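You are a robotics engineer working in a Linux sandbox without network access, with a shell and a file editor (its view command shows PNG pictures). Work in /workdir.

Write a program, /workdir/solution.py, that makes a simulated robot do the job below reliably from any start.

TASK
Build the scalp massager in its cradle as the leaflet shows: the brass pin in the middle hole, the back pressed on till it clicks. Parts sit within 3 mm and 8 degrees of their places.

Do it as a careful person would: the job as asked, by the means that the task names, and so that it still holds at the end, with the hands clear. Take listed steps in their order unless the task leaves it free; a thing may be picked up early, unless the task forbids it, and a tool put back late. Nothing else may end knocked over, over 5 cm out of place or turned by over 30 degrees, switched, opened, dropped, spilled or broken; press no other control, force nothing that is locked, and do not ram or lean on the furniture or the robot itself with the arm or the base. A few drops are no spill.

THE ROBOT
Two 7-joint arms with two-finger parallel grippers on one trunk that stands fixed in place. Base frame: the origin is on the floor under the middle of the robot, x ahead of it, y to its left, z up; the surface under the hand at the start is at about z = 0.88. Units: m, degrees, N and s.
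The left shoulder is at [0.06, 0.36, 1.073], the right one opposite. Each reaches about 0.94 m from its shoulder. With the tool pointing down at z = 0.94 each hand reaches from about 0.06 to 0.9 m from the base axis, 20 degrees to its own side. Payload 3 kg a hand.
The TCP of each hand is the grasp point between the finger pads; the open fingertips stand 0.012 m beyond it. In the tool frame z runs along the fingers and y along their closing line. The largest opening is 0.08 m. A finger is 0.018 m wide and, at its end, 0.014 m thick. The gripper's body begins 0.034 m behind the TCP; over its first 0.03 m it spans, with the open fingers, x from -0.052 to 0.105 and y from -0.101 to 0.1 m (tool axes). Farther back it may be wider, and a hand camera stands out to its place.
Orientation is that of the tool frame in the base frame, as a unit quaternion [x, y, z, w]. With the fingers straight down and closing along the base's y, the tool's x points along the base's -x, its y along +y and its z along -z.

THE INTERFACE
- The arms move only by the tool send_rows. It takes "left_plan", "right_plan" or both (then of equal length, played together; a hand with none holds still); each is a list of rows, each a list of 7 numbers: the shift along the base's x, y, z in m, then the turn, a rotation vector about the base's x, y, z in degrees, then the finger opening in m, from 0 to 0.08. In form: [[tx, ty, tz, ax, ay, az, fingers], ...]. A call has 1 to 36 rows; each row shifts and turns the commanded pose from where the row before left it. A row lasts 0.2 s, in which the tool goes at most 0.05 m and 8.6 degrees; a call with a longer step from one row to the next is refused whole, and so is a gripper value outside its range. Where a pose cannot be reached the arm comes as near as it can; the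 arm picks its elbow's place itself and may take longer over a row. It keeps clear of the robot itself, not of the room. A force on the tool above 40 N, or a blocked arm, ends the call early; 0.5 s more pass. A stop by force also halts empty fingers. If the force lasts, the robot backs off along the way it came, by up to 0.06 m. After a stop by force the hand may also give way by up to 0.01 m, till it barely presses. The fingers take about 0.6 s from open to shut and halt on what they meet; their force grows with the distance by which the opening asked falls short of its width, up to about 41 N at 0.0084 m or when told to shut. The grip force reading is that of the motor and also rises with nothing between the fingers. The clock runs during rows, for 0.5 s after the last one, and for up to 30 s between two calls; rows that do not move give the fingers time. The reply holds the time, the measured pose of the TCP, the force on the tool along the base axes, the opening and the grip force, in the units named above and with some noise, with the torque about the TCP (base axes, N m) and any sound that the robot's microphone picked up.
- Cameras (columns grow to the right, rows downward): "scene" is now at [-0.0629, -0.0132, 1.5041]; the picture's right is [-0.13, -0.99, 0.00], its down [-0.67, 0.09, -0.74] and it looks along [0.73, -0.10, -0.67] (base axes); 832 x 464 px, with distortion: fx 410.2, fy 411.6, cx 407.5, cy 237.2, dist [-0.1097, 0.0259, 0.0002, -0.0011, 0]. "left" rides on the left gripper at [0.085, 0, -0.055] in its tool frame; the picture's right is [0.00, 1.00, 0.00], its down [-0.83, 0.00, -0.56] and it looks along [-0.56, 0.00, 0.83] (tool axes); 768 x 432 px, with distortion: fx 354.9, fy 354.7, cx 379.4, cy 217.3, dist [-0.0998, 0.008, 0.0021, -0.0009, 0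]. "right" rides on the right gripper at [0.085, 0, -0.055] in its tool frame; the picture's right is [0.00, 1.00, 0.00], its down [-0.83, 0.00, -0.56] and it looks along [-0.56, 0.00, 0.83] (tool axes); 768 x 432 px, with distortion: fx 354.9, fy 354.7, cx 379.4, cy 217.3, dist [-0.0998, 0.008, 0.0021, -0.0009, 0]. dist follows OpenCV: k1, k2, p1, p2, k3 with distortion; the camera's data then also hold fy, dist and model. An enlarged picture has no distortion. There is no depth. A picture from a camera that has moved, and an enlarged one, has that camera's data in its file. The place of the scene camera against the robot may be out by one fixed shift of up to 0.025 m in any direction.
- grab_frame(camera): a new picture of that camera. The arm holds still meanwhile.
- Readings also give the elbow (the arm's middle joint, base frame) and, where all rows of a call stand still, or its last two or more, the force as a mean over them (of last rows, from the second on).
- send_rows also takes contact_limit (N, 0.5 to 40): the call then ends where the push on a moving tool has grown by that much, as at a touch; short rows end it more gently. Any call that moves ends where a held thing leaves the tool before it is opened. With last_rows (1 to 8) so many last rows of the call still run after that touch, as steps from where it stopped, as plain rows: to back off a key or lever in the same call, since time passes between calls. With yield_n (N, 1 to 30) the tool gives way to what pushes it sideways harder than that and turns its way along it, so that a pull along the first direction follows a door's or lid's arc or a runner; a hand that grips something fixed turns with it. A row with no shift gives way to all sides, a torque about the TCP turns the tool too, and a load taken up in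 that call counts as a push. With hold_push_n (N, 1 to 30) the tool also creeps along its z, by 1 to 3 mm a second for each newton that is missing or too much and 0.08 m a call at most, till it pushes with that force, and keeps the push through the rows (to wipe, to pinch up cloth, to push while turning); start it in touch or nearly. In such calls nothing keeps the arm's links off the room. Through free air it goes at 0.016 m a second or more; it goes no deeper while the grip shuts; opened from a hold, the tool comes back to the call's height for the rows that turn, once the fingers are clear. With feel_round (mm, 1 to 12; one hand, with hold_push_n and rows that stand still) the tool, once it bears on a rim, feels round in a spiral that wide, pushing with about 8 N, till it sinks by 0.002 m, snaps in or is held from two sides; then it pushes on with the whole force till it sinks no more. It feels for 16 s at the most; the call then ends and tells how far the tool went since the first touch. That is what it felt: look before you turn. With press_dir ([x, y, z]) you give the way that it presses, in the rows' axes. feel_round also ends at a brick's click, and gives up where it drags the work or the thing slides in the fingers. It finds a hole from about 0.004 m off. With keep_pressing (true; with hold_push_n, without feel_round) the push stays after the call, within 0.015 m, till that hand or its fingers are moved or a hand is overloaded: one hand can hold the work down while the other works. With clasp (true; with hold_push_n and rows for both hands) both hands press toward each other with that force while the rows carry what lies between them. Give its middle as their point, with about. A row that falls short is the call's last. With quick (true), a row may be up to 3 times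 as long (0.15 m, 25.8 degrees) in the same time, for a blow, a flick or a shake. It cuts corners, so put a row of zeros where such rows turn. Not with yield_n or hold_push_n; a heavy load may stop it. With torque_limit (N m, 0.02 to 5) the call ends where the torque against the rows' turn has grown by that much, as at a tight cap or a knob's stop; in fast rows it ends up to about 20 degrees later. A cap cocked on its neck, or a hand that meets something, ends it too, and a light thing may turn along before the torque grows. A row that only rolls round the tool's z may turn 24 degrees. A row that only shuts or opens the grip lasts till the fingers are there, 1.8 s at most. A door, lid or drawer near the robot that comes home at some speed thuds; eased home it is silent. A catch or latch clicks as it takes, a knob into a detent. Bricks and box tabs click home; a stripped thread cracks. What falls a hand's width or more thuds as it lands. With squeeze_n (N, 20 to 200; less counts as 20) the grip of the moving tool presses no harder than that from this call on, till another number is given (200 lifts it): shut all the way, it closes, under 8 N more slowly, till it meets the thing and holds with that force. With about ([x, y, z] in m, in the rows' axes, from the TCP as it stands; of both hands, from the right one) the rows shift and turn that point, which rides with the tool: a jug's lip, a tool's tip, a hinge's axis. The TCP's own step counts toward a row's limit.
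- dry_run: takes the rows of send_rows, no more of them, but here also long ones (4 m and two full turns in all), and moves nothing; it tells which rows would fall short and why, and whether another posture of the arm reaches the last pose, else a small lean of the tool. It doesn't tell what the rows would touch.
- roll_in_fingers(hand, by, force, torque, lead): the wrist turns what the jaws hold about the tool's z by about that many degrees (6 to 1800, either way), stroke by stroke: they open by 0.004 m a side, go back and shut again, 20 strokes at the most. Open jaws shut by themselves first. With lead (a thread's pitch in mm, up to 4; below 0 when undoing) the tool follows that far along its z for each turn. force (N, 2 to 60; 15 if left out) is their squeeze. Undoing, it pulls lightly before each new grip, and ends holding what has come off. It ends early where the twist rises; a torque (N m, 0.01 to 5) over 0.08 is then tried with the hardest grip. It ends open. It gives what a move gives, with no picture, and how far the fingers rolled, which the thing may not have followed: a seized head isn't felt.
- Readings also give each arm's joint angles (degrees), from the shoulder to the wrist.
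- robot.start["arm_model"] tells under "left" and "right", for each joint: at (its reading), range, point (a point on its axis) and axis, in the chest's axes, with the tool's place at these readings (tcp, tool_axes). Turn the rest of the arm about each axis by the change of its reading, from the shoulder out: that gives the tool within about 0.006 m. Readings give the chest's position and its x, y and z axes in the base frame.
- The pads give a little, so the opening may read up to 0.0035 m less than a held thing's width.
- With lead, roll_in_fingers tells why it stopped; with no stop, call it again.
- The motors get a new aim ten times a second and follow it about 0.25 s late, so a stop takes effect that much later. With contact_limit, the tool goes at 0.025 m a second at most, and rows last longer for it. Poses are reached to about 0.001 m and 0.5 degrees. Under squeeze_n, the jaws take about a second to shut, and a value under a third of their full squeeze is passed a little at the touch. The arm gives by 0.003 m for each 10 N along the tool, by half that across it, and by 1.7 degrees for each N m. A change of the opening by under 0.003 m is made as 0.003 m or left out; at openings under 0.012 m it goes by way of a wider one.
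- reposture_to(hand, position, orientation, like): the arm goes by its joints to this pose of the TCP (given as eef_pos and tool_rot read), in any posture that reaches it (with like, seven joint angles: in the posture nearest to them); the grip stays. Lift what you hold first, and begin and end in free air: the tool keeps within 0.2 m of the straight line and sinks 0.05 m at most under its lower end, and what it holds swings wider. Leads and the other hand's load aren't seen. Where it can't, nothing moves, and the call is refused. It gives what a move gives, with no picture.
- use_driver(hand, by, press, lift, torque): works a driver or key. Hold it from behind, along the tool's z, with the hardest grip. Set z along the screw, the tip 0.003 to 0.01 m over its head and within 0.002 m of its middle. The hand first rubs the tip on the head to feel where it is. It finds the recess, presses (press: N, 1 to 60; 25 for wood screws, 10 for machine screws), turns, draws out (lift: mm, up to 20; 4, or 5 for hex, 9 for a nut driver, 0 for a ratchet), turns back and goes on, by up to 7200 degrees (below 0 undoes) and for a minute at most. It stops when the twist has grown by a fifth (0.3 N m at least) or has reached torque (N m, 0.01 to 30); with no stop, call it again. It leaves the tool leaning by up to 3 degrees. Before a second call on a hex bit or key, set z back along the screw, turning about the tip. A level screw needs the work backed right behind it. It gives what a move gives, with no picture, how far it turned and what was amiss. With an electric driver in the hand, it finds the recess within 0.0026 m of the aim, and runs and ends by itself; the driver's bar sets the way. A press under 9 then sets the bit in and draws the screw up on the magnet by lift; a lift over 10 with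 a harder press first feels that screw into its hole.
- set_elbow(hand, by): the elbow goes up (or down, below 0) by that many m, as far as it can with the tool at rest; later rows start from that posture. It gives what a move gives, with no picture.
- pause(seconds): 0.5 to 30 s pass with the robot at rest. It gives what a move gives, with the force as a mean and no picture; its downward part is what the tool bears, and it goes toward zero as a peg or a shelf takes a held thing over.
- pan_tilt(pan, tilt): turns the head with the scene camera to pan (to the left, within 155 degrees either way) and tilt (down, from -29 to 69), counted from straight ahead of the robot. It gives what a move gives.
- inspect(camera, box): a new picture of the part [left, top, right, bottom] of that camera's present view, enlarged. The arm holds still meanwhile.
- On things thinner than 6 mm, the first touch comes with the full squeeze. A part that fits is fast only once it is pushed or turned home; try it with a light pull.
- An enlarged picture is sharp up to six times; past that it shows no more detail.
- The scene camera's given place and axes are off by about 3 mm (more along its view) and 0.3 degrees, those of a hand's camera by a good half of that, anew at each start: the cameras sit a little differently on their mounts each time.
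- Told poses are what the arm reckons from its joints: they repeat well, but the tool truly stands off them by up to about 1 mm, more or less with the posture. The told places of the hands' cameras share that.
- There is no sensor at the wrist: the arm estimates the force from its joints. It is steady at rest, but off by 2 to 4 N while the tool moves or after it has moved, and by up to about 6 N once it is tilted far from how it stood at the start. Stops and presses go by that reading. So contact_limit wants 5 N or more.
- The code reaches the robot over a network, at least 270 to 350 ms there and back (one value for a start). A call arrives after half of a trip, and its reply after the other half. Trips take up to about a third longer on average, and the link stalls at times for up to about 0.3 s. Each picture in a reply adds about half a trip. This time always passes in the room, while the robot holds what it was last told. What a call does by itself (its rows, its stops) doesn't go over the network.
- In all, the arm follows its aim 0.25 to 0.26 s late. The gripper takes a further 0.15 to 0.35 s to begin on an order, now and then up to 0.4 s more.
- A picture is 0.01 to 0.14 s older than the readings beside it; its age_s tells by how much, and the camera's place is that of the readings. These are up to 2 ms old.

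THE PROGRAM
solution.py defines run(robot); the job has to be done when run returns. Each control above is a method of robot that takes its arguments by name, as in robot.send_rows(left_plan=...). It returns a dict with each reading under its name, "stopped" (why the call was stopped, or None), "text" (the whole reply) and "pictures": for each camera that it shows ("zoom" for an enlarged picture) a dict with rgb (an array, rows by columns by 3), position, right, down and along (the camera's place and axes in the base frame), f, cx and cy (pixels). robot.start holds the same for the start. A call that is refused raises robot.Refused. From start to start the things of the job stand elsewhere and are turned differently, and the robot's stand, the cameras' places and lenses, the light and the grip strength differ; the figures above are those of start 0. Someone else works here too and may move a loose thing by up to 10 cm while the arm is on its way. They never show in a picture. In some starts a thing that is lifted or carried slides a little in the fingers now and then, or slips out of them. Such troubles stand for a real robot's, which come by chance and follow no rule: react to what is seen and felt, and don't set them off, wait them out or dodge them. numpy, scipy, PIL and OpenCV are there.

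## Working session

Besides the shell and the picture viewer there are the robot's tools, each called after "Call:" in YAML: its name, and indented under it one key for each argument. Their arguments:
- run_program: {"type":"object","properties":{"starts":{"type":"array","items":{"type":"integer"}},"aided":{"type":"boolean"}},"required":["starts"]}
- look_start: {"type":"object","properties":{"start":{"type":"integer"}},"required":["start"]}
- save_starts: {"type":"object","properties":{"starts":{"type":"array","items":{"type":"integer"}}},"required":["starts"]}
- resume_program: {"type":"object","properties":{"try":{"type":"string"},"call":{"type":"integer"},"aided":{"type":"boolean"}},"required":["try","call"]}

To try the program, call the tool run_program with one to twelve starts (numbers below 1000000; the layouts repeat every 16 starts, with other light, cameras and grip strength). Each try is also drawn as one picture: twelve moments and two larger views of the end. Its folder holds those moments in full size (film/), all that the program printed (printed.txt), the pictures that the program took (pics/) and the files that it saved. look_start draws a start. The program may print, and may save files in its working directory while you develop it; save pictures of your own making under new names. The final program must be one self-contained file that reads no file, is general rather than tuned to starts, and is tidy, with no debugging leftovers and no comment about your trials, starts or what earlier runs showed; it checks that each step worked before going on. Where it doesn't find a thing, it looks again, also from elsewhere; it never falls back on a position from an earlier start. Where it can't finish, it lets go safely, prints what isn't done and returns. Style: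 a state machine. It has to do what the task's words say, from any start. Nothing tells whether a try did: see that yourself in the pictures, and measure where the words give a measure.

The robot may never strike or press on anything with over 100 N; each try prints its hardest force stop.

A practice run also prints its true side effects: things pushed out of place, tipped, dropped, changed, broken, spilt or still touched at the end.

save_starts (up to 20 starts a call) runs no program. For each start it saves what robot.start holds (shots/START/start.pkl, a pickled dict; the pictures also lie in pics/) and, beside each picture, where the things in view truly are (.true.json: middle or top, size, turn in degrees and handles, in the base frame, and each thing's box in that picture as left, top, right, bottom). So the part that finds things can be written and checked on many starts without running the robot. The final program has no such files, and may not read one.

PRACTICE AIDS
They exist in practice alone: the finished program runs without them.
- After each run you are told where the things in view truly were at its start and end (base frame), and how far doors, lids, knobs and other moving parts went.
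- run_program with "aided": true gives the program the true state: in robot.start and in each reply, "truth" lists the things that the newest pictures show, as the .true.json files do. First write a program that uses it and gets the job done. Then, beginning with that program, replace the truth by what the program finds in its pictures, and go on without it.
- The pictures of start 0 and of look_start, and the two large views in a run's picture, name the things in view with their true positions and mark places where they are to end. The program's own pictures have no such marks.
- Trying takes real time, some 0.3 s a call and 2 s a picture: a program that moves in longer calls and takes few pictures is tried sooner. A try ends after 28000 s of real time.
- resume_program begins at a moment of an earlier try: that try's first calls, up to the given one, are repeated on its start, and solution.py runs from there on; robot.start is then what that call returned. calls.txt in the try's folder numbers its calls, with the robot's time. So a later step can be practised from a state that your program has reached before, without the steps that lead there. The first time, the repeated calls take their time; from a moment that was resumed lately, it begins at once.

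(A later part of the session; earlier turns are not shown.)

```bash
cd /workdir/runs/031_start333; grep -v "pin -1.0\| press \[" log.txt | cut -c1-150 | head -120
```

```text
0 2 > find_board
833.7 4 spot 0.42 [688. -42. 892.] 3
833.7 4 > survey
846.4 11 PRINT Setback: the hand could not get to the places to look from
846.4 11 > recover
848.3 12 > find_board
854.2 17 spot 0.51 [688. -42. 892.] 0
854.2 17 > survey
905.3 39 back 2273 [0.6, 0.6]
905.3 39 pressure disc 10312 [0.82, 0.82]
905.3 39 brass pin 207 [0.37, 0.38, 0.11, 0.35, 0.62, 0.47, 0.3, 0.27, 0.37, 0.35, 0.39, 0.24, 0.37, 0.35, 0.33, 0.32, 0.6]
905.3 39 wooden pin usual 0.79
905.3 39 wooden pin usual 0.9
905.3 39 wooden pin usual 0.86
905.3 39 wooden pin usual 0.85
905.3 39 wooden pin usual 0.87
905.3 39 wooden pin 185 [0.84, 0.42, 0.39, 0.41, 0.84]
905.3 39 board [683.9 -54.8 891.6] camera [-0.5 -0.3  0.1] 9
905.3 39 head support 0.8 [ 0.1 -0.1 31.8] [-0.002  0.003  1.   ]
905.3 39 > choose
905.3 39 > plan_grasp
905.3 39 take brass pin [-236. -163.   -6.] set_in [169. -52.   0.] 25 5.4 [ 46.  32.  19. 110. -95.  45. -55.]
905.3 39 > pick
932.5 41 hover 0.5 [ 1.5 -0.4  0. ] lag [0. 0. 0.]
940.1 43 down 0.0 lag [-0.2  0.1 -1. ] [ 0.1 -2.5 -0.2]
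941.8 44 width 0.0132 [0.  0.  0.1]
945.6 45 > set_in
952.4 47 held 0.71 [ 1.2 -0.3  0.4] [ 0.4 -0.3  0.9]
954.9 48 set [-110.   33.   -0.] 8.0 [  3.  42.  33.  78.  13.  61. -88.] lag [0. 0. 0.]
961.0 50 in 0.0 lag [0.7 1.1 0.6] [-0.5 -2.2 -0.6]
961.0 50 > release
973.2 56 head [ 0.2 -0.2 31.8] 30.0
973.2 56   brass pin 0.56 [ 0.1  0.2 -0.2]
973.2 56 > choose
973.2 56 > plan_grasp
973.2 56 take wooden pin [ 30. 110.  21.] set_in [-116.   -0.    0.] 25 5.4 [ 17.  39.  10.  82.  -8.  59. -86.]
973.2 56 > pick
979.8 58 hover 0.66 [0.  0.2 0. ] lag [0. 0. 0.]
987.4 60 down 0.0 lag [-0.1 -0.3 -0.3] [ 0.5  0.1 -0.1]
989.1 61 width 0.0133 [-0.1  0.3  0.3]
992.8 62 > set_in
996.3 64 held 0.81 [ 0.1 -0.1 -0.2] [ 0.5 -0.5 -0.2]
998.7 65 set [-120.   -0.   -1.] 5.2 [ 23.  39.  14.  71.  -9.  72. -84.] lag [0. 0. 0.]
1004.6 67 in 0.0 lag [ 0.1 -0.3 -0. ] [ 0.  -0.9  0.3]
1004.6 67 > release
1014.1 72 head [ 0.3 -0.2 31.8] 30.0
1014.1 72   brass pin 0.57 [ 0.2  0.2 -0.2]
1014.1 72   wooden pin 0.45 [-0.2 -0.2  0. ]
1014.1 72 > choose
1014.1 72 > plan_grasp
1014.1 72 take wooden pin [ 30. 165.  21.] set_in [-120.   -1.    0.] 25 5.4 [ 12.  35.  11.  89.  -9.  56. -94.]
1014.1 72 > pick
1021.1 74 hover 0.72 [-0.3  0.1  0. ] lag [0. 0. 0.]
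1028.8 76 down 0.0 lag [-0.4 -0.2 -0.2] [-0.3 -0.6 -0.4]
1030.5 77 width 0.0133 [ 0.  -0.1  0.2]
1034.1 78 > set_in
1038.1 80 held 0.89 [0.2 0.1 0.1] [ 0.6 -0.4  0.1]
1040.6 81 set [-120.   -1.   -1.] 5.2 [ 24.  37.  14.  73.  -9.  72. -82.] lag [0. 0. 0.]
1046.6 83 in 0.0 lag [-0.3 -0.  -0. ] [ 0.4  0.1 -0.7]
1046.6 83 > release
1056.3 88 head [ 0.3 -0.3 31.8] 29.0
1056.3 88   brass pin 0.65 [ 0.2  0.2 -0.2]
1056.3 88   wooden pin 0.59 [-0.1 -0.4 -0. ]
1056.3 88   wooden pin 0.68 [ 0.2 -0.2 -0. ]
1056.3 88 > choose
1056.3 88 > plan_grasp
1056.3 88 take wooden pin [-30. 165.  21.] set_in [-117.   -1.    0.] 25 5.4 [ 13.  25.  11. 105.  -7.  50. -90.]
1056.3 88 > pick
1063.2 90 hover 0.72 [-0.  -0.1  0. ] lag [0. 0. 0.]
1070.7 92 down 0.0 lag [ 0.4  0.1 -0.1] [-0.3 -0.2 -0.9]
1072.4 93 width 0.0133 [ 0.1 -0.1  0.1]
1076.1 94 > set_in
1080.2 96 held 0.89 [ 0.  -0.7 -0.1] [ 0.4 -0.5 -0.1]
1082.1 97 set [-120.   -1.    0.] 5.4 [ 27.  39.  13.  70. -10.  72. -80.] lag [0. 0. 0.]
1088.0 99 in 0.0 lag [-0.1  0.2 -0.2] [-0.3 -0.7 -1.9]
1088.0 99 > release
1097.9 104 head [ 0.3 -0.2 31.8] 29.0
1097.9 104   brass pin 0.62 [ 0.2  0.2 -0.2]
1097.9 104   wooden pin 0.74 [-0.1 -0.3  0. ]
1097.9 104   wooden pin 0.66 [ 0.3 -0.1 -0.1]
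1097.9 104   wooden pin 0.67 [ 0.2 -0.2  0.1]
1097.9 104 > choose
1097.9 104 > plan_grasp
1097.9 104 take wooden pin [ 90. 165.  21.] set_in [-134.   -7.   -0.] 25 5.4 [  14.   45.   10.   73.  -15.   61. -106.]
1097.9 104 > pick
1104.9 106 hover 0.61 [-0.   0.1  0. ] lag [0. 0. 0.]
1112.6 108 down 0.0 lag [ 0.1 -0.5 -0.2] [-1.1 -0.5 -0.6]
1114.4 109 width 0.0133 [ 0.  -0.1  0.1]
1118.1 110 > set_in
1122.2 112 held 0.9 [ 0.1 -0.2 -0.1] [ 0.4  0.  -0.1]
1124.6 113 set [-170.   -6.    0.] 4.6 [  21.   40.   18.   70.  -18.   67. -129.] lag [0. 0. 0.]
1130.6 115 in 0.0 lag [-0.2  0.7 -0.6] [-0.7 -0.9 -0.4]
1130.6 115 > release
1140.5 120 head [ 0.4 -0.3 31.8] 29.0
1140.5 120   brass pin 0.68 [ 0.3  0.1 -0.2]
1140.5 120   wooden pin 0.78 [-0.1 -0.4  0. ]
1140.5 120   wooden pin 0.85 [ 0.3 -0.2 -0. ]
1140.5 120   wooden pin 0.83 [ 0.3 -0.1  0. ]
1140.5 120   wooden pin 0.65 [-0.1 -0.1 -0.1]
1140.5 120 > choose
1140.5 120 > plan_grasp
1140.5 120 take wooden pin [-90. 165.  21.] set_in [-116.   -0.   -0.] 25 5.6 [ 14.  17.  11. 118.  -5.  46. -88.]
1140.5 120 > pick
1148.0 122 hover 0.69 [ 0.1 -0.5  0. ] lag [0. 0. 0.]
1155.5 124 down 0.0 lag [ 0.6  0.  -0.1] [-0.2 -1.2 -0.6]
1157.2 125 width 0.0133 [0.  0.  0.2]
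1160.8 126 > set_in
1165.0 128 held 0.88 [ 0.2 -0.2 -0.2] [ 0.2 -0.3 -0.2]
1166.8 129 set [-110.   -0.   -0.] 5.4 [ 29.  46.  11.  58.  -8.  77. -72.] lag [0. 0. 0.]
1172.7 131 in 0.0 lag [-0.4 -0.1  0.4] [-0.4 -1.  -0.7]
1172.7 131 > release
1182.8 136 head [ 0.2 -0.2 31.8] 29.5
1182.8 136   brass pin 0.58 [ 0.2  0.2 -0.2]
1182.8 136   wooden pin 0.6 [ 0.  -0.4  0. ]
1182.8 136   wooden pin 0.65 [ 0.4 -0.  -0.1]
1182.8 136   wooden pin 0.82 [-0.   0.1  0.1]
1182.8 136   wooden pin 0.68 [-0.3  0.3 -0.1]
1182.8 136   wooden pin 0.77 [-0.1  0.2 -0. ]
1182.8 136 > choose
1182.8 136 > plan_grasp
```

```bash
cd /workdir/runs/031_start333; grep -v "pin -1.0\| press \[" log.txt | cut -c1-150 | tail -48
```

```text
1368.3 197 set [180.  -0.  -0.] 11.3 [  29.   42.    8.   66.   -5.   73. -144.] lag [0. 0. 0.]
1374.8 199 in 0.0 lag [-0.1  0.2  0.7] [ 0.6 -0.7 -0.6]
1374.8 199 > release
1384.7 204 head [ 0.2 -0.4 31.8] 29.5
1384.7 204   pressure disc 0.85 [-0.1  0.5 -0.3]
1384.7 204 > choose
1384.7 204 > plan_grasp
1384.7 204 take back [  53. -117.   27.] set_in [142. -30.   0.] 52 8.0 [  30.   55.   12.   65.  -16.   31. -172.]
1384.7 204 > pick
1390.2 206 hover 0.82 [ 0.2  0.  -0. ] lag [0. 0. 0.]
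1397.9 208 down 0.0 lag [ 0.3 -0.6 -0.5] [-0.2 -0.8 -0.1]
1399.9 209 width 0.0347 [-0.5  0.7 -0.2]
1403.6 210 > set_in
1407.3 212 held 0.8 [ 0.4  0.4 -0.2] [0.7 0.2 0. ]
1409.8 213 set [140. -30.  -0.] 12.0 [  15.   26.   21.  100.  -10.   25. -181.] lag [0. 0. 0.]
1416.3 215 in 0.0 lag [0.6 0.4 1.8] [ 0.3 -0.8  3.2]
1416.3 215 > press
1421.4 217 PRINT Setback: the back did not click
1421.4 217 > recover
1423.4 218 > survey
1492.0 248 back 2581 [0.1, 0.1, 0.07, 0.09, 0.07, 0.13, 0.1, 0.08]
1492.0 248 back 714 [0.12, 0.12, 0.09, 0.12, 0.1, 0.11, 0.16, 0.07]
1492.0 248 back 548 [0.03, 0.31, 0.27, 0.21, 0.16, 0.28, 0.13, 0.13]
1492.0 248 back 721 [0.09, 0.08, 0.17, 0.18, 0.1, 0.17, 0.14, 0.06]
1492.0 248 back 340 [0.01, 0.19, 0.11, 0.12, 0.18, 0.14, 0.19, 0.16]
1492.0 248 back usual 0.76
1492.0 248 wooden pin 23 [0.26, 0.25, 0.19]
1492.0 248 board [684.4 -54.9 891.8] camera [-0.9 -0.5 -0.4] 1
1492.0 248 head support 0.65 [ 0.4  0.3 32.5] [-0.003 -0.007  1.   ]
1492.0 248 > choose
1492.0 248 > plan_grasp
1492.0 248 take back [ 1.  0. 83.] set_in [171.  -5.   0.] 52 8.0 [  26.   39.   12.   75.  -10.   62. -150.]
1492.0 248 > pick
1525.4 250 hover 0.7 [ 0.2 -0.3 -0. ] lag [0. 0. 0.]
1533.4 252 down 0.0 lag [ 0.2 -0.2  0.2] [-0.8 -0.6 -0.1]
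1535.4 253 width 0.0343 [-0.3  0.6 -0.1]
1539.0 254 > set_in
1541.4 256 held 0.83 [-0.8 -0.2 -0.8] [ 0.6  0.2 -0.7]
1543.8 257 set [170.  -6.   0.] 12.0 [  25.   36.   13.   73.  -11.   66. -151.] lag [0. 0. 0.]
1550.3 259 in 0.0 lag [-0.1  0.1  1.7] [-0.3  0.1  2.9]
1550.3 259 > press
1578.2 276    !!  snap
1579.5 277 > release
1588.2 282 head [ 1.3  0.4 32.5] 7.5
1588.2 282   back 0.68 [0.1 0.3 0.1]
1588.2 282 > choose
1588.2 282 > finish
1588.2 282 PRINT The massager is built and its back has clicked home.
```

```bash
cd /workdir/runs/031_start333; sed -n 4,22p detail.txt | sed 's/left_ft_force.*left_joint angles/J/' | cut -c1-260; cd /workdir/dev; python3 final.py; wc ../solution.py; cp ../solution.py final_v2.py; rm -rf src_032; cp -r src src_032
```

```text
833.7 3   CALL send_rows 1 {} t: 833.7 | right_eef_pos: [0.36, -0.3589, 1.2021] | right_tool_rot: [0.0, 1.0, 0.0, 0.0] | right_ft_force: [0.7, -1.7, -0.5] | right_mean force: [0.66, -1.67, -0.49] | right_wrist_torque: [0.28, 0.13, -0.29] | right_grip_width: 0.
833.7 4   CALL grab_frame 0 {'camera': 'scene'} taken
833.7 4 spot 0.42 [688. -42. 892.] 3
833.7 4 > survey
835.8 5   CALL set_elbow 0 {'hand': 'left', 'by': 0.3} t: 835.8 | left_eef_pos: [0.2806, -0.15, 1.1619] | left_tool_rot: [0.884, -0.237, 0.164, 0.369] | J: [-24.1, 21.2, 101.6, 107.7, 155.6, -30.1, 55.2] | left_elbow: [0.1832, 0.3258, 1.3741] | left hand out o
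837.0 6   CALL set_elbow 0 {'hand': 'left', 'by': 0.3} t: 837.0 | left_eef_pos: [0.2806, -0.15, 1.1619] | left_tool_rot: [0.884, -0.236, 0.164, 0.369] | J: [-24.0, 21.2, 101.6, 107.7, 155.6, -30.1, 55.2] | left_elbow: [0.1829, 0.3268, 1.374] | left hand out of
838.2 7   CALL set_elbow 0 {'hand': 'left', 'by': 0.3} t: 838.2 | left_eef_pos: [0.2806, -0.15, 1.1619] | left_tool_rot: [0.884, -0.236, 0.164, 0.369] | J: [-24.0, 21.2, 101.6, 107.7, 155.6, -30.1, 55.2] | left_elbow: [0.183, 0.3261, 1.3741] | left hand out of
839.4 8   CALL set_elbow 0 {'hand': 'left', 'by': 0.3} t: 839.4 | left_eef_pos: [0.2806, -0.15, 1.162] | left_tool_rot: [0.884, -0.236, 0.164, 0.369] | J: [-24.0, 21.2, 101.6, 107.7, 155.6, -30.1, 55.2] | left_elbow: [0.183, 0.3261, 1.3741] | left hand out of 
840.6 9   CALL set_elbow 0 {'hand': 'left', 'by': 0.3} t: 840.6 | left_eef_pos: [0.2806, -0.15, 1.162] | left_tool_rot: [0.884, -0.236, 0.164, 0.369] | J: [-24.0, 21.2, 101.6, 107.7, 155.6, -30.1, 55.2] | left_elbow: [0.183, 0.3261, 1.3741] | left hand out of 
841.7 10   CALL send_rows 1 {} t: 841.7 | left_eef_pos: [0.2806, -0.15, 1.162] | left_tool_rot: [0.884, -0.236, 0.164, 0.369] | J: [-24.0, 21.2, 101.6, 107.7, 155.6, -30.1, 55.2] | left_elbow: [0.183, 0.3261, 1.3741] | left joints allow a turn about the tool's
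846.4 11   CALL reposture_to 0 {'hand': 'left', 'position': [0.5634555281664927, 0.04157137764038987, 1.142], 'orientation': [0.0, 1.0, 0.0, 0.0], 'like': [-0.0, 24.7, 0.0, 108.9, 0.0, -31.4, 0.0]} t: 846.4 | left_eef_pos: [0.5639, 0.042, 1.1418] | left_tool_r
846.4 11 PRINT Setback: the hand could not get to the places to look from
846.4 11 > recover
848.3 12   CALL pause 0 {'seconds': 1.0} t: 848.3 | left_eef_pos: [0.5637, 0.0415, 1.1418] | left_tool_rot: [-0.002, 1.0, -0.001, 0.001] | J: [30.9, 6.1, 1.5, 100.4, -0.1, 73.3, 32.5] | left_elbow: [0.158, 0.2991, 1.3782] | hardest press of base, trunk or arm 
848.3 12 > find_board
849.4 13   CALL send_rows 1 {} t: 849.4 | right_eef_pos: [0.36, -0.3589, 1.2021] | right_tool_rot: [0.0, 1.0, 0.0, 0.0] | right_ft_force: [0.6, -1.6, -0.6] | right_mean force: [0.67, -1.59, -0.6] | right_wrist_torque: [0.39, 0.14, -0.13] | right_grip_width: 0.
850.5 14   CALL send_rows 1 {} t: 850.5 | left_eef_pos: [0.5637, 0.0415, 1.1418] | left_tool_rot: [-0.002, 1.0, -0.001, 0.001] | J: [30.9, 6.1, 1.5, 100.4, -0.1, 73.3, 32.5] | left_elbow: [0.158, 0.2991, 1.3782] | left joints allow a turn about the tool's z of
853.2 15   CALL reposture_to 0 {'hand': 'left', 'position': [0.3603, 0.3599, 1.2027999999999999], 'orientation': [0.0, 1.0, 0.0, 0.0], 'like': [-0.0, 24.7, 0.0, 108.9, 0.0, -31.4, 0.0]} t: 853.2 | left_eef_pos: [0.3604, 0.3605, 1.2028] | left_tool_rot: [-0.001
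854.2 16   CALL send_rows 1 {} t: 854.2 | left_eef_pos: [0.3606, 0.3603, 1.2029] | left_tool_rot: [-0.001, 1.0, 0.0, -0.001] | J: [0.1, -47.0, -0.1, 140.2, -0.1, 86.9, 0.1] | left_elbow: [-0.1151, 0.361, 1.3491] | left joints allow a turn about the tool's z of
unused local hole_heading total
unused local hole_heading total
unused name total 1019
unused name total 1022
1968 lines; 0 over 120
 1968 11925 99523 ../solution.py
```

Call:
run_program:
  starts: [640,641,642,643,644,645]

```text
start 640: the program ran to its end; ended at 662 s after 243 calls; force stops 0; side effects: none; picture: runs/032_start640/film.png
truly, at the start (base frame, m): brass pin middle [0.655, 0.055, 0.911], turned -90.0 degrees; wooden pin middle [0.595, 0.11, 0.914], turned -90.0 degrees; wooden pin middle [0.595, 0.055, 0.914], turned -90.0 degrees; wooden pin middle [0.655, 0.11, 0.914], turned -90.0 degrees; wooden pin middle [0.715, 0.11, 0.914], turned -90.0 degrees; wooden pin middle [0.7, 0.079, 0.897], turned -65.0 degrees; wooden pin middle [0.775, 0.11, 0.914], turned -90.0 degrees; pressure disc middle [0.525, -0.086, 0.899], turned 38.0 degrees; massager back middle [0.745, -0.195, 0.919], turned -90.0 degrees; plastic jar middle [0.755, 0.438, 1.188], turned -90.0 degrees; jar lid middle [0.755, 0.438, 1.252], turned -90.0 degrees; kitchen scale middle [0.59, 0.265, 0.889], turned -88.0 degrees; saucepan middle [0.653, -0.371, 0.922], turned -175.0 degrees; kitchen scale tare button middle [0.506, 0.207, 0.899], slid to -0.0 (shut 0.0, open 0.002); massager head middle [0.685, -0.055, 0.939], turned -90.0 degrees; massager parts board middle [0.685, -0.055, 0.906], turned -90.0 degrees
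truly, at the end (base frame, m): massager back middle [0.685, -0.055, 0.974], turned -93.0 degrees; kitchen scale tare button middle [0.506, 0.207, 0.899], slid to -0.0 (shut 0.0, open 0.002); kitchen scale middle [0.59, 0.265, 0.889], turned -88.0 degrees; plastic jar middle [0.755, 0.438, 1.188], turned -90.0 degrees; jar lid middle [0.755, 0.438, 1.252], turned -90.0 degrees; saucepan middle [0.653, -0.371, 0.922], turned -175.0 degrees
truly, parts that move: kitchen scale tare button slides from 0 (shut) to 2 (open) mm: -0 at the start, -0 to -0 on the way, -0 at the end; top drawer unit drawer slides from 0 (shut) to 475 (open) mm: 0 at the start, 0 to 0 on the way, 0 at the end
The massager is built and its back has clicked home.

start 641: the program ran to its end; ended at 916 s after 320 calls; force stops 0; side effects: none; picture: runs/032_start641/film.png
truly, at the start (base frame, m): brass pin middle [0.664, 0.044, 0.898], turned -16.0 degrees; wooden pin middle [0.652, 0.254, 0.897], turned 2.0 degrees; wooden pin middle [0.685, 0.116, 0.897], turned 88.0 degrees; wooden pin middle [0.705, 0.21, 0.914], turned -90.0 degrees; wooden pin middle [0.765, 0.21, 0.914], turned -90.0 degrees; wooden pin middle [0.749, 0.109, 0.897], turned -89.0 degrees; wooden pin middle [0.825, 0.21, 0.914], turned -90.0 degrees; pressure disc middle [0.615, -0.03, 0.901], turned -21.0 degrees; massager back middle [0.795, -0.095, 0.919], turned -90.0 degrees; kitchen scale tare button middle [0.556, 0.307, 0.899], slid to -0.0 (shut 0.0, open 0.002); saucepan middle [0.703, -0.271, 0.922], turned -175.0 degrees; massager head middle [0.735, 0.045, 0.939], turned -90.0 degrees; kitchen scale middle [0.64, 0.365, 0.889], turned -88.0 degrees; jar lid middle [0.805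, 0.538, 1.252], turned -90.0 degrees; massager parts board middle [0.735, 0.045, 0.906], turned -90.0 degrees; plastic jar middle [0.805, 0.538, 1.188], turned -90.0 degrees
truly, at the end (base frame, m): massager back middle [0.735, 0.045, 0.974], turned -92.0 degrees; kitchen scale tare button middle [0.556, 0.307, 0.899], slid to -0.0 (shut 0.0, open 0.002); kitchen scale middle [0.64, 0.365, 0.889], turned -88.0 degrees
truly, parts that move: kitchen scale tare button slides from 0 (shut) to 2 (open) mm: -0 at the start, -0 to -0 on the way, -0 at the end; top drawer unit drawer slides from 0 (shut) to 475 (open) mm: 0 at the start, 0 to 0 on the way, 0 at the end
The massager is built and its back has clicked home.

start 642: the program ran to its end; ended at 649 s after 252 calls; force stops 0; side effects: none; picture: runs/032_start642/film.png
truly, at the start (base frame, m): brass pin middle [0.705, 0.155, 0.911], turned -90.0 degrees; wooden pin middle [0.672, 0.229, 0.897], turned 175.0 degrees; wooden pin middle [0.645, 0.155, 0.914], turned -90.0 degrees; wooden pin middle [0.705, 0.21, 0.914], turned -90.0 degrees; wooden pin middle [0.765, 0.21, 0.914], turned -90.0 degrees; wooden pin middle [0.765, 0.155, 0.914], turned -90.0 degrees; wooden pin middle [0.825, 0.21, 0.914], turned -90.0 degrees; pressure disc middle [0.819, 0.054, 0.901], turned -32.0 degrees; massager back middle [0.795, -0.095, 0.919], turned -90.0 degrees; plastic jar middle [0.805, 0.538, 1.188], turned -90.0 degrees; kitchen scale tare button middle [0.556, 0.307, 0.899], slid to -0.0 (shut 0.0, open 0.002); kitchen scale middle [0.64, 0.365, 0.889], turned -88.0 degrees; saucepan middle [0.703, -0.271, 0.922], turned -175.0 degrees; massager head middle [0.735, 0.045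, 0.939], turned -90.0 degrees; massager parts board middle [0.735, 0.045, 0.906], turned -90.0 degrees
truly, at the end (base frame, m): pressure disc middle [0.735, 0.045, 0.951], turned -29.0 degrees; massager back middle [0.735, 0.045, 0.974], turned -88.0 degrees; kitchen scale tare button middle [0.556, 0.307, 0.899], slid to -0.0 (shut 0.0, open 0.002); kitchen scale middle [0.64, 0.365, 0.889], turned -88.0 degrees
truly, parts that move: kitchen scale tare button slides from 0 (shut) to 2 (open) mm: -0 at the start, -0 to -0 on the way, -0 at the end
Setback: the pressure disc is not where it was seen
The massager is built and its back has clicked home.

start 643: the program ran to its end; ended at 1061 s after 369 calls; force stops 0; side effects: none; picture: runs/032_start643/film.png
truly, at the start (base frame, m): brass pin middle [0.649, 0.082, 0.898], turned 98.0 degrees; wooden pin middle [0.595, 0.16, 0.914], turned -90.0 degrees; wooden pin middle [0.616, 0.107, 0.897], turned 1.0 degrees; wooden pin middle [0.655, 0.16, 0.914], turned -90.0 degrees; wooden pin middle [0.715, 0.16, 0.914], turned -90.0 degrees; wooden pin middle [0.704, 0.068, 0.897], turned -165.0 degrees; wooden pin middle [0.747, 0.163, 0.897], turned 28.0 degrees; pressure disc middle [0.52, -0.11, 0.898], turned 144.0 degrees; massager back middle [0.763, -0.133, 0.919], turned 13.0 degrees; plastic jar middle [0.755, 0.488, 1.188], turned -90.0 degrees; kitchen scale tare button middle [0.506, 0.257, 0.899], slid to -0.0 (shut 0.0, open 0.002); kitchen scale middle [0.59, 0.315, 0.889], turned -88.0 degrees; massager head middle [0.685, -0.005, 0.939], turned -90.0 degrees; massager parts board middle [0.685, -0.005, 0.906], turned -90.0 degrees; saucepan middle [0.653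, -0.321, 0.922], turned -175.0 degrees
truly, at the end (base frame, m): massager back middle [0.685, -0.005, 0.974], turned 19.0 degrees; kitchen scale tare button middle [0.506, 0.257, 0.899], slid to -0.0 (shut 0.0, open 0.002); kitchen scale middle [0.59, 0.315, 0.889], turned -88.0 degrees; plastic jar middle [0.755, 0.488, 1.188], turned -90.0 degrees; jar lid middle [0.755, 0.488, 1.252], turned -90.0 degrees; saucepan middle [0.653, -0.321, 0.922], turned -175.0 degrees
truly, parts that move: kitchen scale tare button slides from 0 (shut) to 2 (open) mm: -0 at the start, -0 to -0 on the way, -0 at the end; top drawer unit drawer slides from 0 (shut) to 475 (open) mm: 0 at the start, 0 to 0 on the way, 0 at the end
Setback: the left arm was stopped on its way (stopped in row 14 (left hand): the held thing left the tool; the commanded pose is now the measured one)
Setback: the left arm was stopped on its way (stopped in row 6 (left hand): the held thing left the tool; the commanded pose is now the measured one)
The massager is built and its back has clicked home.

start 644: the program ran to its end; ended at 983 s after 351 calls; force stops 0; side effects: none; picture: runs/032_start644/film.png
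truly, at the start (base frame, m): brass pin middle [0.524, -0.11, 0.886], turned -3.0 degrees; wooden pin middle [0.573, 0.271, 0.885], turned -105.0 degrees; wooden pin middle [0.595, 0.155, 0.914], turned -90.0 degrees; wooden pin middle [0.655, 0.21, 0.914], turned -90.0 degrees; wooden pin middle [0.715, 0.21, 0.914], turned -90.0 degrees; wooden pin middle [0.715, 0.155, 0.914], turned -90.0 degrees; wooden pin middle [0.824, 0.204, 0.897], turned -76.0 degrees; pressure disc middle [0.805, 0.12, 0.901], turned 28.0 degrees; massager back middle [0.745, -0.095, 0.919], turned -90.0 degrees; plastic jar middle [0.755, 0.538, 1.188], turned -90.0 degrees; massager head middle [0.685, 0.045, 0.939], turned -90.0 degrees; saucepan middle [0.653, -0.271, 0.922], turned -175.0 degrees; kitchen scale tare button middle [0.506, 0.307, 0.899], slid to -0.0 (shut 0.0, open 0.002); massager parts board middle [0.685, 0.045, 0.906], turned -90.0 degrees; kitchen scale middle [0.59, 0.365, 0.889], turned -88.0 degrees
truly, at the end (base frame, m): pressure disc middle [0.686, 0.046, 0.951], turned 24.0 degrees; massager back middle [0.685, 0.046, 0.974], turned -92.0 degrees; kitchen scale tare button middle [0.506, 0.308, 0.899], slid to -0.0 (shut 0.0, open 0.002); kitchen scale middle [0.59, 0.366, 0.889], turned -88.0 degrees; steel bowl middle [0.625, -0.515, 0.906], turned -90.0 degrees; plastic jar middle [0.755, 0.538, 1.188], turned -90.0 degrees; jar lid middle [0.755, 0.538, 1.252], turned -90.0 degrees; saucepan middle [0.653, -0.271, 0.922], turned -175.0 degrees
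truly, parts that move: kitchen scale tare button slides from 0 (shut) to 2 (open) mm: -0 at the start, -0 to -0 on the way, -0 at the end; top drawer unit drawer slides from 0 (shut) to 475 (open) mm: 0 at the start, 0 to 0 on the way, 0 at the end
Setback: the brass pin did not come up
Setback: the fingers met something above the wooden pin
Setback: the fingers met something above the wooden pin
The massager is built and its back has clicked home.

start 645: the program ran to its end; ended at 852 s after 309 calls; force stops 0; side effects: none; picture: runs/032_start645/film.png
truly, at the start (base frame, m): brass pin middle [0.705, 0.055, 0.911], turned -90.0 degrees; wooden pin middle [0.61, 0.092, 0.897], turned 34.0 degrees; wooden pin middle [0.645, 0.055, 0.914], turned -90.0 degrees; wooden pin middle [0.705, 0.11, 0.914], turned -90.0 degrees; wooden pin middle [0.765, 0.11, 0.914], turned -90.0 degrees; wooden pin middle [0.765, 0.055, 0.914], turned -90.0 degrees; wooden pin middle [0.825, 0.11, 0.914], turned -90.0 degrees; pressure disc middle [0.692, -0.167, 0.901], turned -123.0 degrees; massager back middle [0.795, -0.195, 0.919], turned -90.0 degrees; kitchen scale tare button middle [0.556, 0.207, 0.899], slid to -0.0 (shut 0.0, open 0.002); saucepan middle [0.703, -0.371, 0.922], turned -175.0 degrees; kitchen scale middle [0.64, 0.265, 0.889], turned -88.0 degrees; massager head middle [0.735, -0.055, 0.939], turned -90.0 degrees; massager parts board middle [0.735, -0.055, 0.906], turned -90.0 degrees
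truly, at the end (base frame, m): pressure disc middle [0.735, -0.055, 0.951], turned -101.0 degrees; massager back middle [0.735, -0.055, 0.974], turned -90.0 degrees; kitchen scale tare button middle [0.556, 0.207, 0.899], slid to -0.0 (shut 0.0, open 0.002); kitchen scale middle [0.64, 0.265, 0.889], turned -88.0 degrees
truly, parts that move: kitchen scale tare button slides from 0 (shut) to 2 (open) mm: -0 at the start, -0 to -0 on the way, -0 at the end
Setback: the brass pin did not come up
Setback: a brass pin does not show in its place
The massager is built and its back has clicked home.
```

```bash
cd /workdir/dev && cmp ../solution.py final_v2.py && cat pins.py; rm -f m1.png; python3 pins.py m1.png ../runs/032_start640:.685:-.055 ../runs/032_start641:.735:.045 ../runs/032_start642:.735:.045 ../runs/032_start643:.685:-.005 ../runs/032_start644:.685:.045 ../runs/032_start645:.735:-.055
```

```text
"""for each run: the last two steep pictures of the head before the disc covers it, the first with the disc, and the last"""
import sys,glob,json,os,cv2,numpy as np
tiles=[]
for a in sys.argv[2:]:
    d,x,y=a.split(':'); c=np.array([float(x),float(y),0.95]); seq=[]
    for f in sorted(glob.glob(d+'/pics/*.json'),key=lambda f:int(os.path.basename(f).split('_')[0])):
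        if 'zoom' in f or 'scene' in f or 'true' in f: continue
        p=json.load(open(f)); o=c-p['position']; z=o@p['along']
        if z<=0.1: continue
        x_,y_=o@p['right']/z,o@p['down']/z; k=1-0.1*(x_*x_+y_*y_); u,v=x_*k*p['f']+p['cx'],y_*k*p['f']+p['cy']; r=int(0.052/z*p['f'])
        if not(r<u<768-r and r<v<432-r) or -o[2]/np.linalg.norm(o)<0.75: continue
        im=cv2.imread(f[:-4]+'png'); t=cv2.resize(im[int(v)-r:int(v)+r,int(u)-r:int(u)+r],(170,170),interpolation=cv2.INTER_CUBIC); m=t[65:105,65:105].astype(int)
        seq.append(((m[...,1]>1.25*m[...,2]).mean()>0.5,t,-o[2]/np.linalg.norm(o)))
    k=next((i for i,s in enumerate(seq) if s[0]),len(seq)-1)
    col=np.vstack([max(seq[k-4:k],key=lambda s:s[2])[1],seq[k][1],seq[-1][1]]); cv2.putText(col,d.split('start')[-1],(4,14),0,0.5,(0,255,255),1); tiles.append(col)
cv2.imwrite(sys.argv[1],np.hstack(tiles))
```

View /workdir/dev/m1.png

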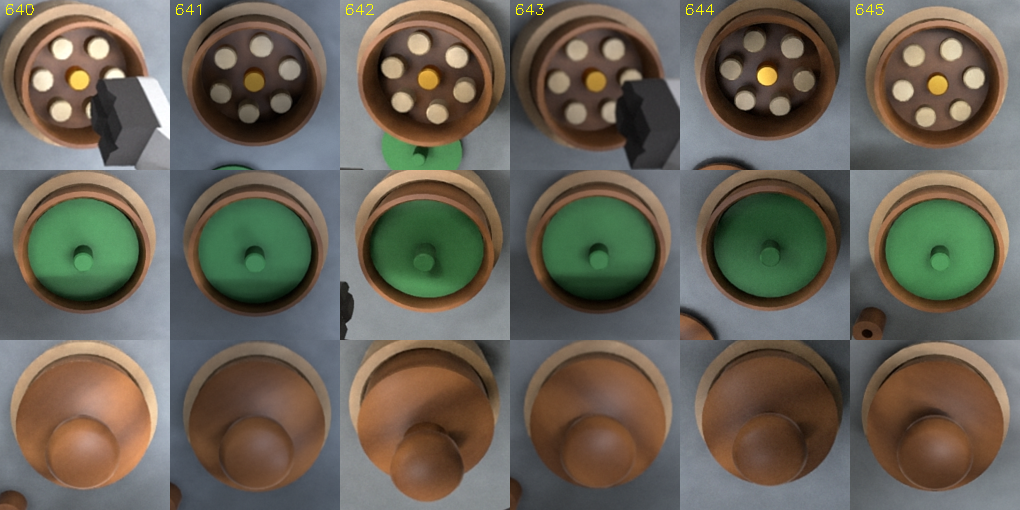

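Call:
run_program:
  starts: [646,647,648,649,650]

```text
start 646: the program ran to its end; ended at 705 s after 266 calls; force stops 0; side effects: none; picture: runs/033_start646/film.png
truly, at the start (base frame, m): brass pin middle [0.648, 0.126, 0.898], turned 67.0 degrees; wooden pin middle [0.609, 0.245, 0.897], turned 37.0 degrees; wooden pin middle [0.595, 0.155, 0.914], turned -90.0 degrees; wooden pin middle [0.655, 0.21, 0.914], turned -90.0 degrees; wooden pin middle [0.715, 0.21, 0.914], turned -90.0 degrees; wooden pin middle [0.684, 0.157, 0.897], turned -34.0 degrees; wooden pin middle [0.775, 0.21, 0.914], turned -90.0 degrees; pressure disc middle [0.6, -0.012, 0.901], turned -85.0 degrees; massager back middle [0.745, -0.095, 0.919], turned -90.0 degrees; plastic jar middle [0.755, 0.538, 1.188], turned -90.0 degrees; kitchen scale middle [0.59, 0.365, 0.889], turned -88.0 degrees; kitchen scale tare button middle [0.506, 0.307, 0.899], slid to -0.0 (shut 0.0, open 0.002); saucepan middle [0.653, -0.271, 0.922], turned -175.0 degrees; massager head middle [0.685, 0.045, 0.939], turned -90.0 degrees; massager parts board middle [0.685, 0.045, 0.906], turned -90.0 degrees; massager leaflet middle [0.96, 0.021, 1.013], turned -93.0 degrees
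truly, at the end (base frame, m): pressure disc middle [0.685, 0.046, 0.951], turned -83.0 degrees; massager back middle [0.685, 0.045, 0.974], turned -85.0 degrees; kitchen scale tare button middle [0.506, 0.307, 0.899], slid to -0.0 (shut 0.0, open 0.002); kitchen scale middle [0.59, 0.365, 0.889], turned -88.0 degrees; steel bowl middle [0.625, -0.515, 0.906], turned -90.0 degrees; plastic jar middle [0.755, 0.538, 1.188], turned -90.0 degrees; jar lid middle [0.755, 0.538, 1.252], turned -90.0 degrees; saucepan middle [0.653, -0.271, 0.922], turned -175.0 degrees
truly, parts that move: kitchen scale tare button slides from 0 (shut) to 2 (open) mm: -0 at the start, -0 to -0 on the way, -0 at the end; top drawer unit drawer slides from 0 (shut) to 475 (open) mm: 0 at the start, 0 to 0 on the way, 0 at the end
The massager is built and its back has clicked home.

start 647: the program ran to its end; ended at 923 s after 341 calls; force stops 0; side effects: none; picture: runs/033_start647/film.png
truly, at the start (base frame, m): brass pin middle [0.655, 0.105, 0.911], turned -90.0 degrees; wooden pin middle [0.569, 0.161, 0.897], turned -153.0 degrees; wooden pin middle [0.595, 0.105, 0.914], turned -90.0 degrees; wooden pin middle [0.613, 0.147, 0.897], turned -32.0 degrees; wooden pin middle [0.715, 0.16, 0.914], turned -90.0 degrees; wooden pin middle [0.702, 0.121, 0.897], turned -44.0 degrees; wooden pin middle [0.842, 0.144, 0.902], turned 172.0 degrees; pressure disc middle [0.566, -0.009, 0.901], turned -39.0 degrees; massager back middle [0.745, -0.145, 0.919], turned -90.0 degrees; kitchen scale tare button middle [0.506, 0.257, 0.899], slid to -0.0 (shut 0.0, open 0.002); jar lid middle [0.755, 0.488, 1.252], turned -90.0 degrees; plastic jar middle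 [0.755, 0.488, 1.188], turned -90.0 degrees; massager head middle [0.685, -0.005, 0.939], turned -90.0 degrees; kitchen scale middle [0.59, 0.315, 0.889], turned -88.0 degrees; massager parts board middle [0.685, -0.005, 0.906], turned -90.0 degrees; saucepan middle [0.653, -0.321, 0.922], turned -175.0 degrees
truly, at the end (base frame, m): massager back middle [0.685, -0.006, 0.974], turned -86.0 degrees; kitchen scale tare button middle [0.506, 0.257, 0.899], slid to -0.0 (shut 0.0, open 0.002); kitchen scale middle [0.59, 0.315, 0.889], turned -88.0 degrees; plastic jar middle [0.755, 0.488, 1.188], turned -90.0 degrees; jar lid middle [0.755, 0.488, 1.252], turned -90.0 degrees; saucepan middle [0.653, -0.321, 0.922], turned -175.0 degrees
truly, parts that move: kitchen scale tare button slides from 0 (shut) to 2 (open) mm: -0 at the start, -0 to -0 on the way, -0 at the end; top drawer unit drawer slides from 0 (shut) to 475 (open) mm: 0 at the start, 0 to 0 on the way, 0 at the end
Setback: the wooden pin did not come up
Setback: the left arm was stopped on its way (stopped in row 12 (left hand): the held thing left the tool; the commanded pose is now the measured one)
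The massager is built and its back has clicked home.

start 648: the program ran to its end; ended at 806 s after 303 calls; force stops 0; side effects: none; picture: runs/033_start648/film.png
truly, at the start (base frame, m): brass pin middle [0.655, 0.105, 0.911], turned -90.0 degrees; wooden pin middle [0.569, 0.149, 0.897], turned 176.0 degrees; wooden pin middle [0.605, 0.066, 0.897], turned 43.0 degrees; wooden pin middle [0.655, 0.16, 0.914], turned -90.0 degrees; wooden pin middle [0.715, 0.16, 0.914], turned -90.0 degrees; wooden pin middle [0.69, 0.088, 0.897], turned 50.0 degrees; wooden pin middle [0.775, 0.16, 0.914], turned -90.0 degrees; pressure disc middle [0.792, 0.011, 0.901], turned 12.0 degrees; massager back middle [0.769, -0.124, 0.919], turned -93.0 degrees; plastic jar middle [0.755, 0.488, 1.188], turned -90.0 degrees; kitchen scale middle [0.59, 0.315, 0.889], turned -88.0 degrees; kitchen scale tare button middle [0.506, 0.257, 0.899], slid to -0.0 (shut 0.0, open 0.002); saucepan middle [0.653, -0.321, 0.922], turned -175.0 degrees; massager head middle [0.685, -0.005, 0.939], turned -90.0 degrees; massager parts board middle [0.685, -0.005, 0.906], turned -90.0 degrees
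truly, at the end (base frame, m): massager back middle [0.685, -0.005, 0.974], turned -96.0 degrees; kitchen scale tare button middle [0.506, 0.257, 0.899], slid to -0.0 (shut 0.0, open 0.002); kitchen scale middle [0.59, 0.315, 0.889], turned -88.0 degrees; plastic jar middle [0.755, 0.488, 1.188], turned -90.0 degrees; jar lid middle [0.755, 0.488, 1.252], turned -90.0 degrees; saucepan middle [0.653, -0.321, 0.922], turned -175.0 degrees
truly, parts that move: kitchen scale tare button slides from 0 (shut) to 2 (open) mm: -0 at the start, -0 to -0 on the way, -0 at the end
Setback: the fingers did not close on the wooden pin
The massager is built and its back has clicked home.

start 649: the program ran to its end; ended at 901 s after 329 calls; force stops 0; side effects: none; picture: runs/033_start649/film.png
truly, at the start (base frame, m): brass pin middle [0.655, 0.105, 0.911], turned -90.0 degrees; wooden pin middle [0.566, 0.165, 0.897], turned 4.0 degrees; wooden pin middle [0.607, 0.07, 0.897], turned 116.0 degrees; wooden pin middle [0.655, 0.16, 0.914], turned -90.0 degrees; wooden pin middle [0.715, 0.16, 0.914], turned -90.0 degrees; wooden pin middle [0.709, 0.065, 0.897], turned -175.0 degrees; wooden pin middle [0.807, 0.147, 0.897], turned 156.0 degrees; pressure disc middle [0.804, 0.064, 0.901], turned 120.0 degrees; massager back middle [0.745, -0.145, 0.919], turned -90.0 degrees; saucepan middle [0.653, -0.321, 0.922], turned -175.0 degrees; kitchen scale tare button middle [0.506, 0.257, 0.899], slid to -0.0 (shut 0.0, open 0.002); massager head middle [0.685, -0.005, 0.939], turned -90.0 degrees; kitchen scale middle [0.59, 0.315, 0.889], turned -88.0 degrees; plastic jar middle [0.755, 0.488, 1.188], turned -90.0 degrees; massager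 parts board middle [0.685, -0.005, 0.906], turned -90.0 degrees; steel bowl middle [0.625, -0.565, 0.906], turned -90.0 degrees
truly, at the end (base frame, m): massager back middle [0.685, -0.005, 0.974], turned -90.0 degrees; kitchen scale tare button middle [0.506, 0.257, 0.899], slid to -0.0 (shut 0.0, open 0.002); kitchen scale middle [0.59, 0.315, 0.889], turned -88.0 degrees; plastic jar middle [0.755, 0.488, 1.188], turned -90.0 degrees; jar lid middle [0.755, 0.488, 1.252], turned -90.0 degrees; saucepan middle [0.653, -0.321, 0.922], turned -175.0 degrees
truly, parts that move: kitchen scale tare button slides from 0 (shut) to 2 (open) mm: -0 at the start, -0 to -0 on the way, -0 at the end
Setback: the back is not where it was seen
The massager is built and its back has clicked home.

start 650: the program ran to its end; ended at 855 s after 309 calls; force stops 0; side effects: none; picture: runs/033_start650/film.png
truly, at the start (base frame, m): brass pin middle [0.655, 0.205, 0.911], turned -90.0 degrees; wooden pin middle [0.647, 0.318, 0.885], turned -85.0 degrees; wooden pin middle [0.595, 0.205, 0.914], turned -90.0 degrees; wooden pin middle [0.655, 0.26, 0.914], turned -90.0 degrees; wooden pin middle [0.715, 0.26, 0.914], turned -90.0 degrees; wooden pin middle [0.67, 0.162, 0.897], turned 112.0 degrees; wooden pin middle [0.822, 0.25, 0.897], turned 171.0 degrees; pressure disc middle [0.557, 0.015, 0.901], turned -153.0 degrees; massager back middle [0.745, -0.045, 0.919], turned -90.0 degrees; plastic jar middle [0.755, 0.588, 1.188], turned -90.0 degrees; massager head middle [0.685, 0.095, 0.939], turned -90.0 degrees; saucepan middle [0.653, -0.221, 0.922], turned -175.0 degrees; kitchen scale tare button middle [0.506, 0.357,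 0.899], slid to -0.0 (shut 0.0, open 0.002); massager parts board middle [0.685, 0.095, 0.906], turned -90.0 degrees; kitchen scale middle [0.59, 0.415, 0.889], turned -88.0 degrees
truly, at the end (base frame, m): pressure disc middle [0.686, 0.096, 0.951], turned -149.0 degrees; massager back middle [0.686, 0.095, 0.974], turned -84.0 degrees; kitchen scale tare button middle [0.506, 0.357, 0.899], slid to -0.0 (shut 0.0, open 0.002); kitchen scale middle [0.59, 0.415, 0.889], turned -88.0 degrees; steel bowl middle [0.625, -0.465, 0.906], turned -90.0 degrees
truly, parts that move: kitchen scale tare button slides from 0 (shut) to 2 (open) mm: -0 at the start, -0 to -0 on the way, -0 at the end
Setback: the left arm was stopped on its way (stopped in row 17 (left hand): the held thing left the tool; the commanded pose is now the measured one)
The massager is built and its back has clicked home.
```

```bash
cd /workdir/dev; rm -f m1.png; python3 pins.py m1.png ../runs/033_start646:.685:.045 ../runs/033_start647:.685:-.005 ../runs/033_start648:.685:-.005 ../runs/033_start649:.685:-.005 ../runs/033_start650:.685:.095
```

```text
(no output)
```

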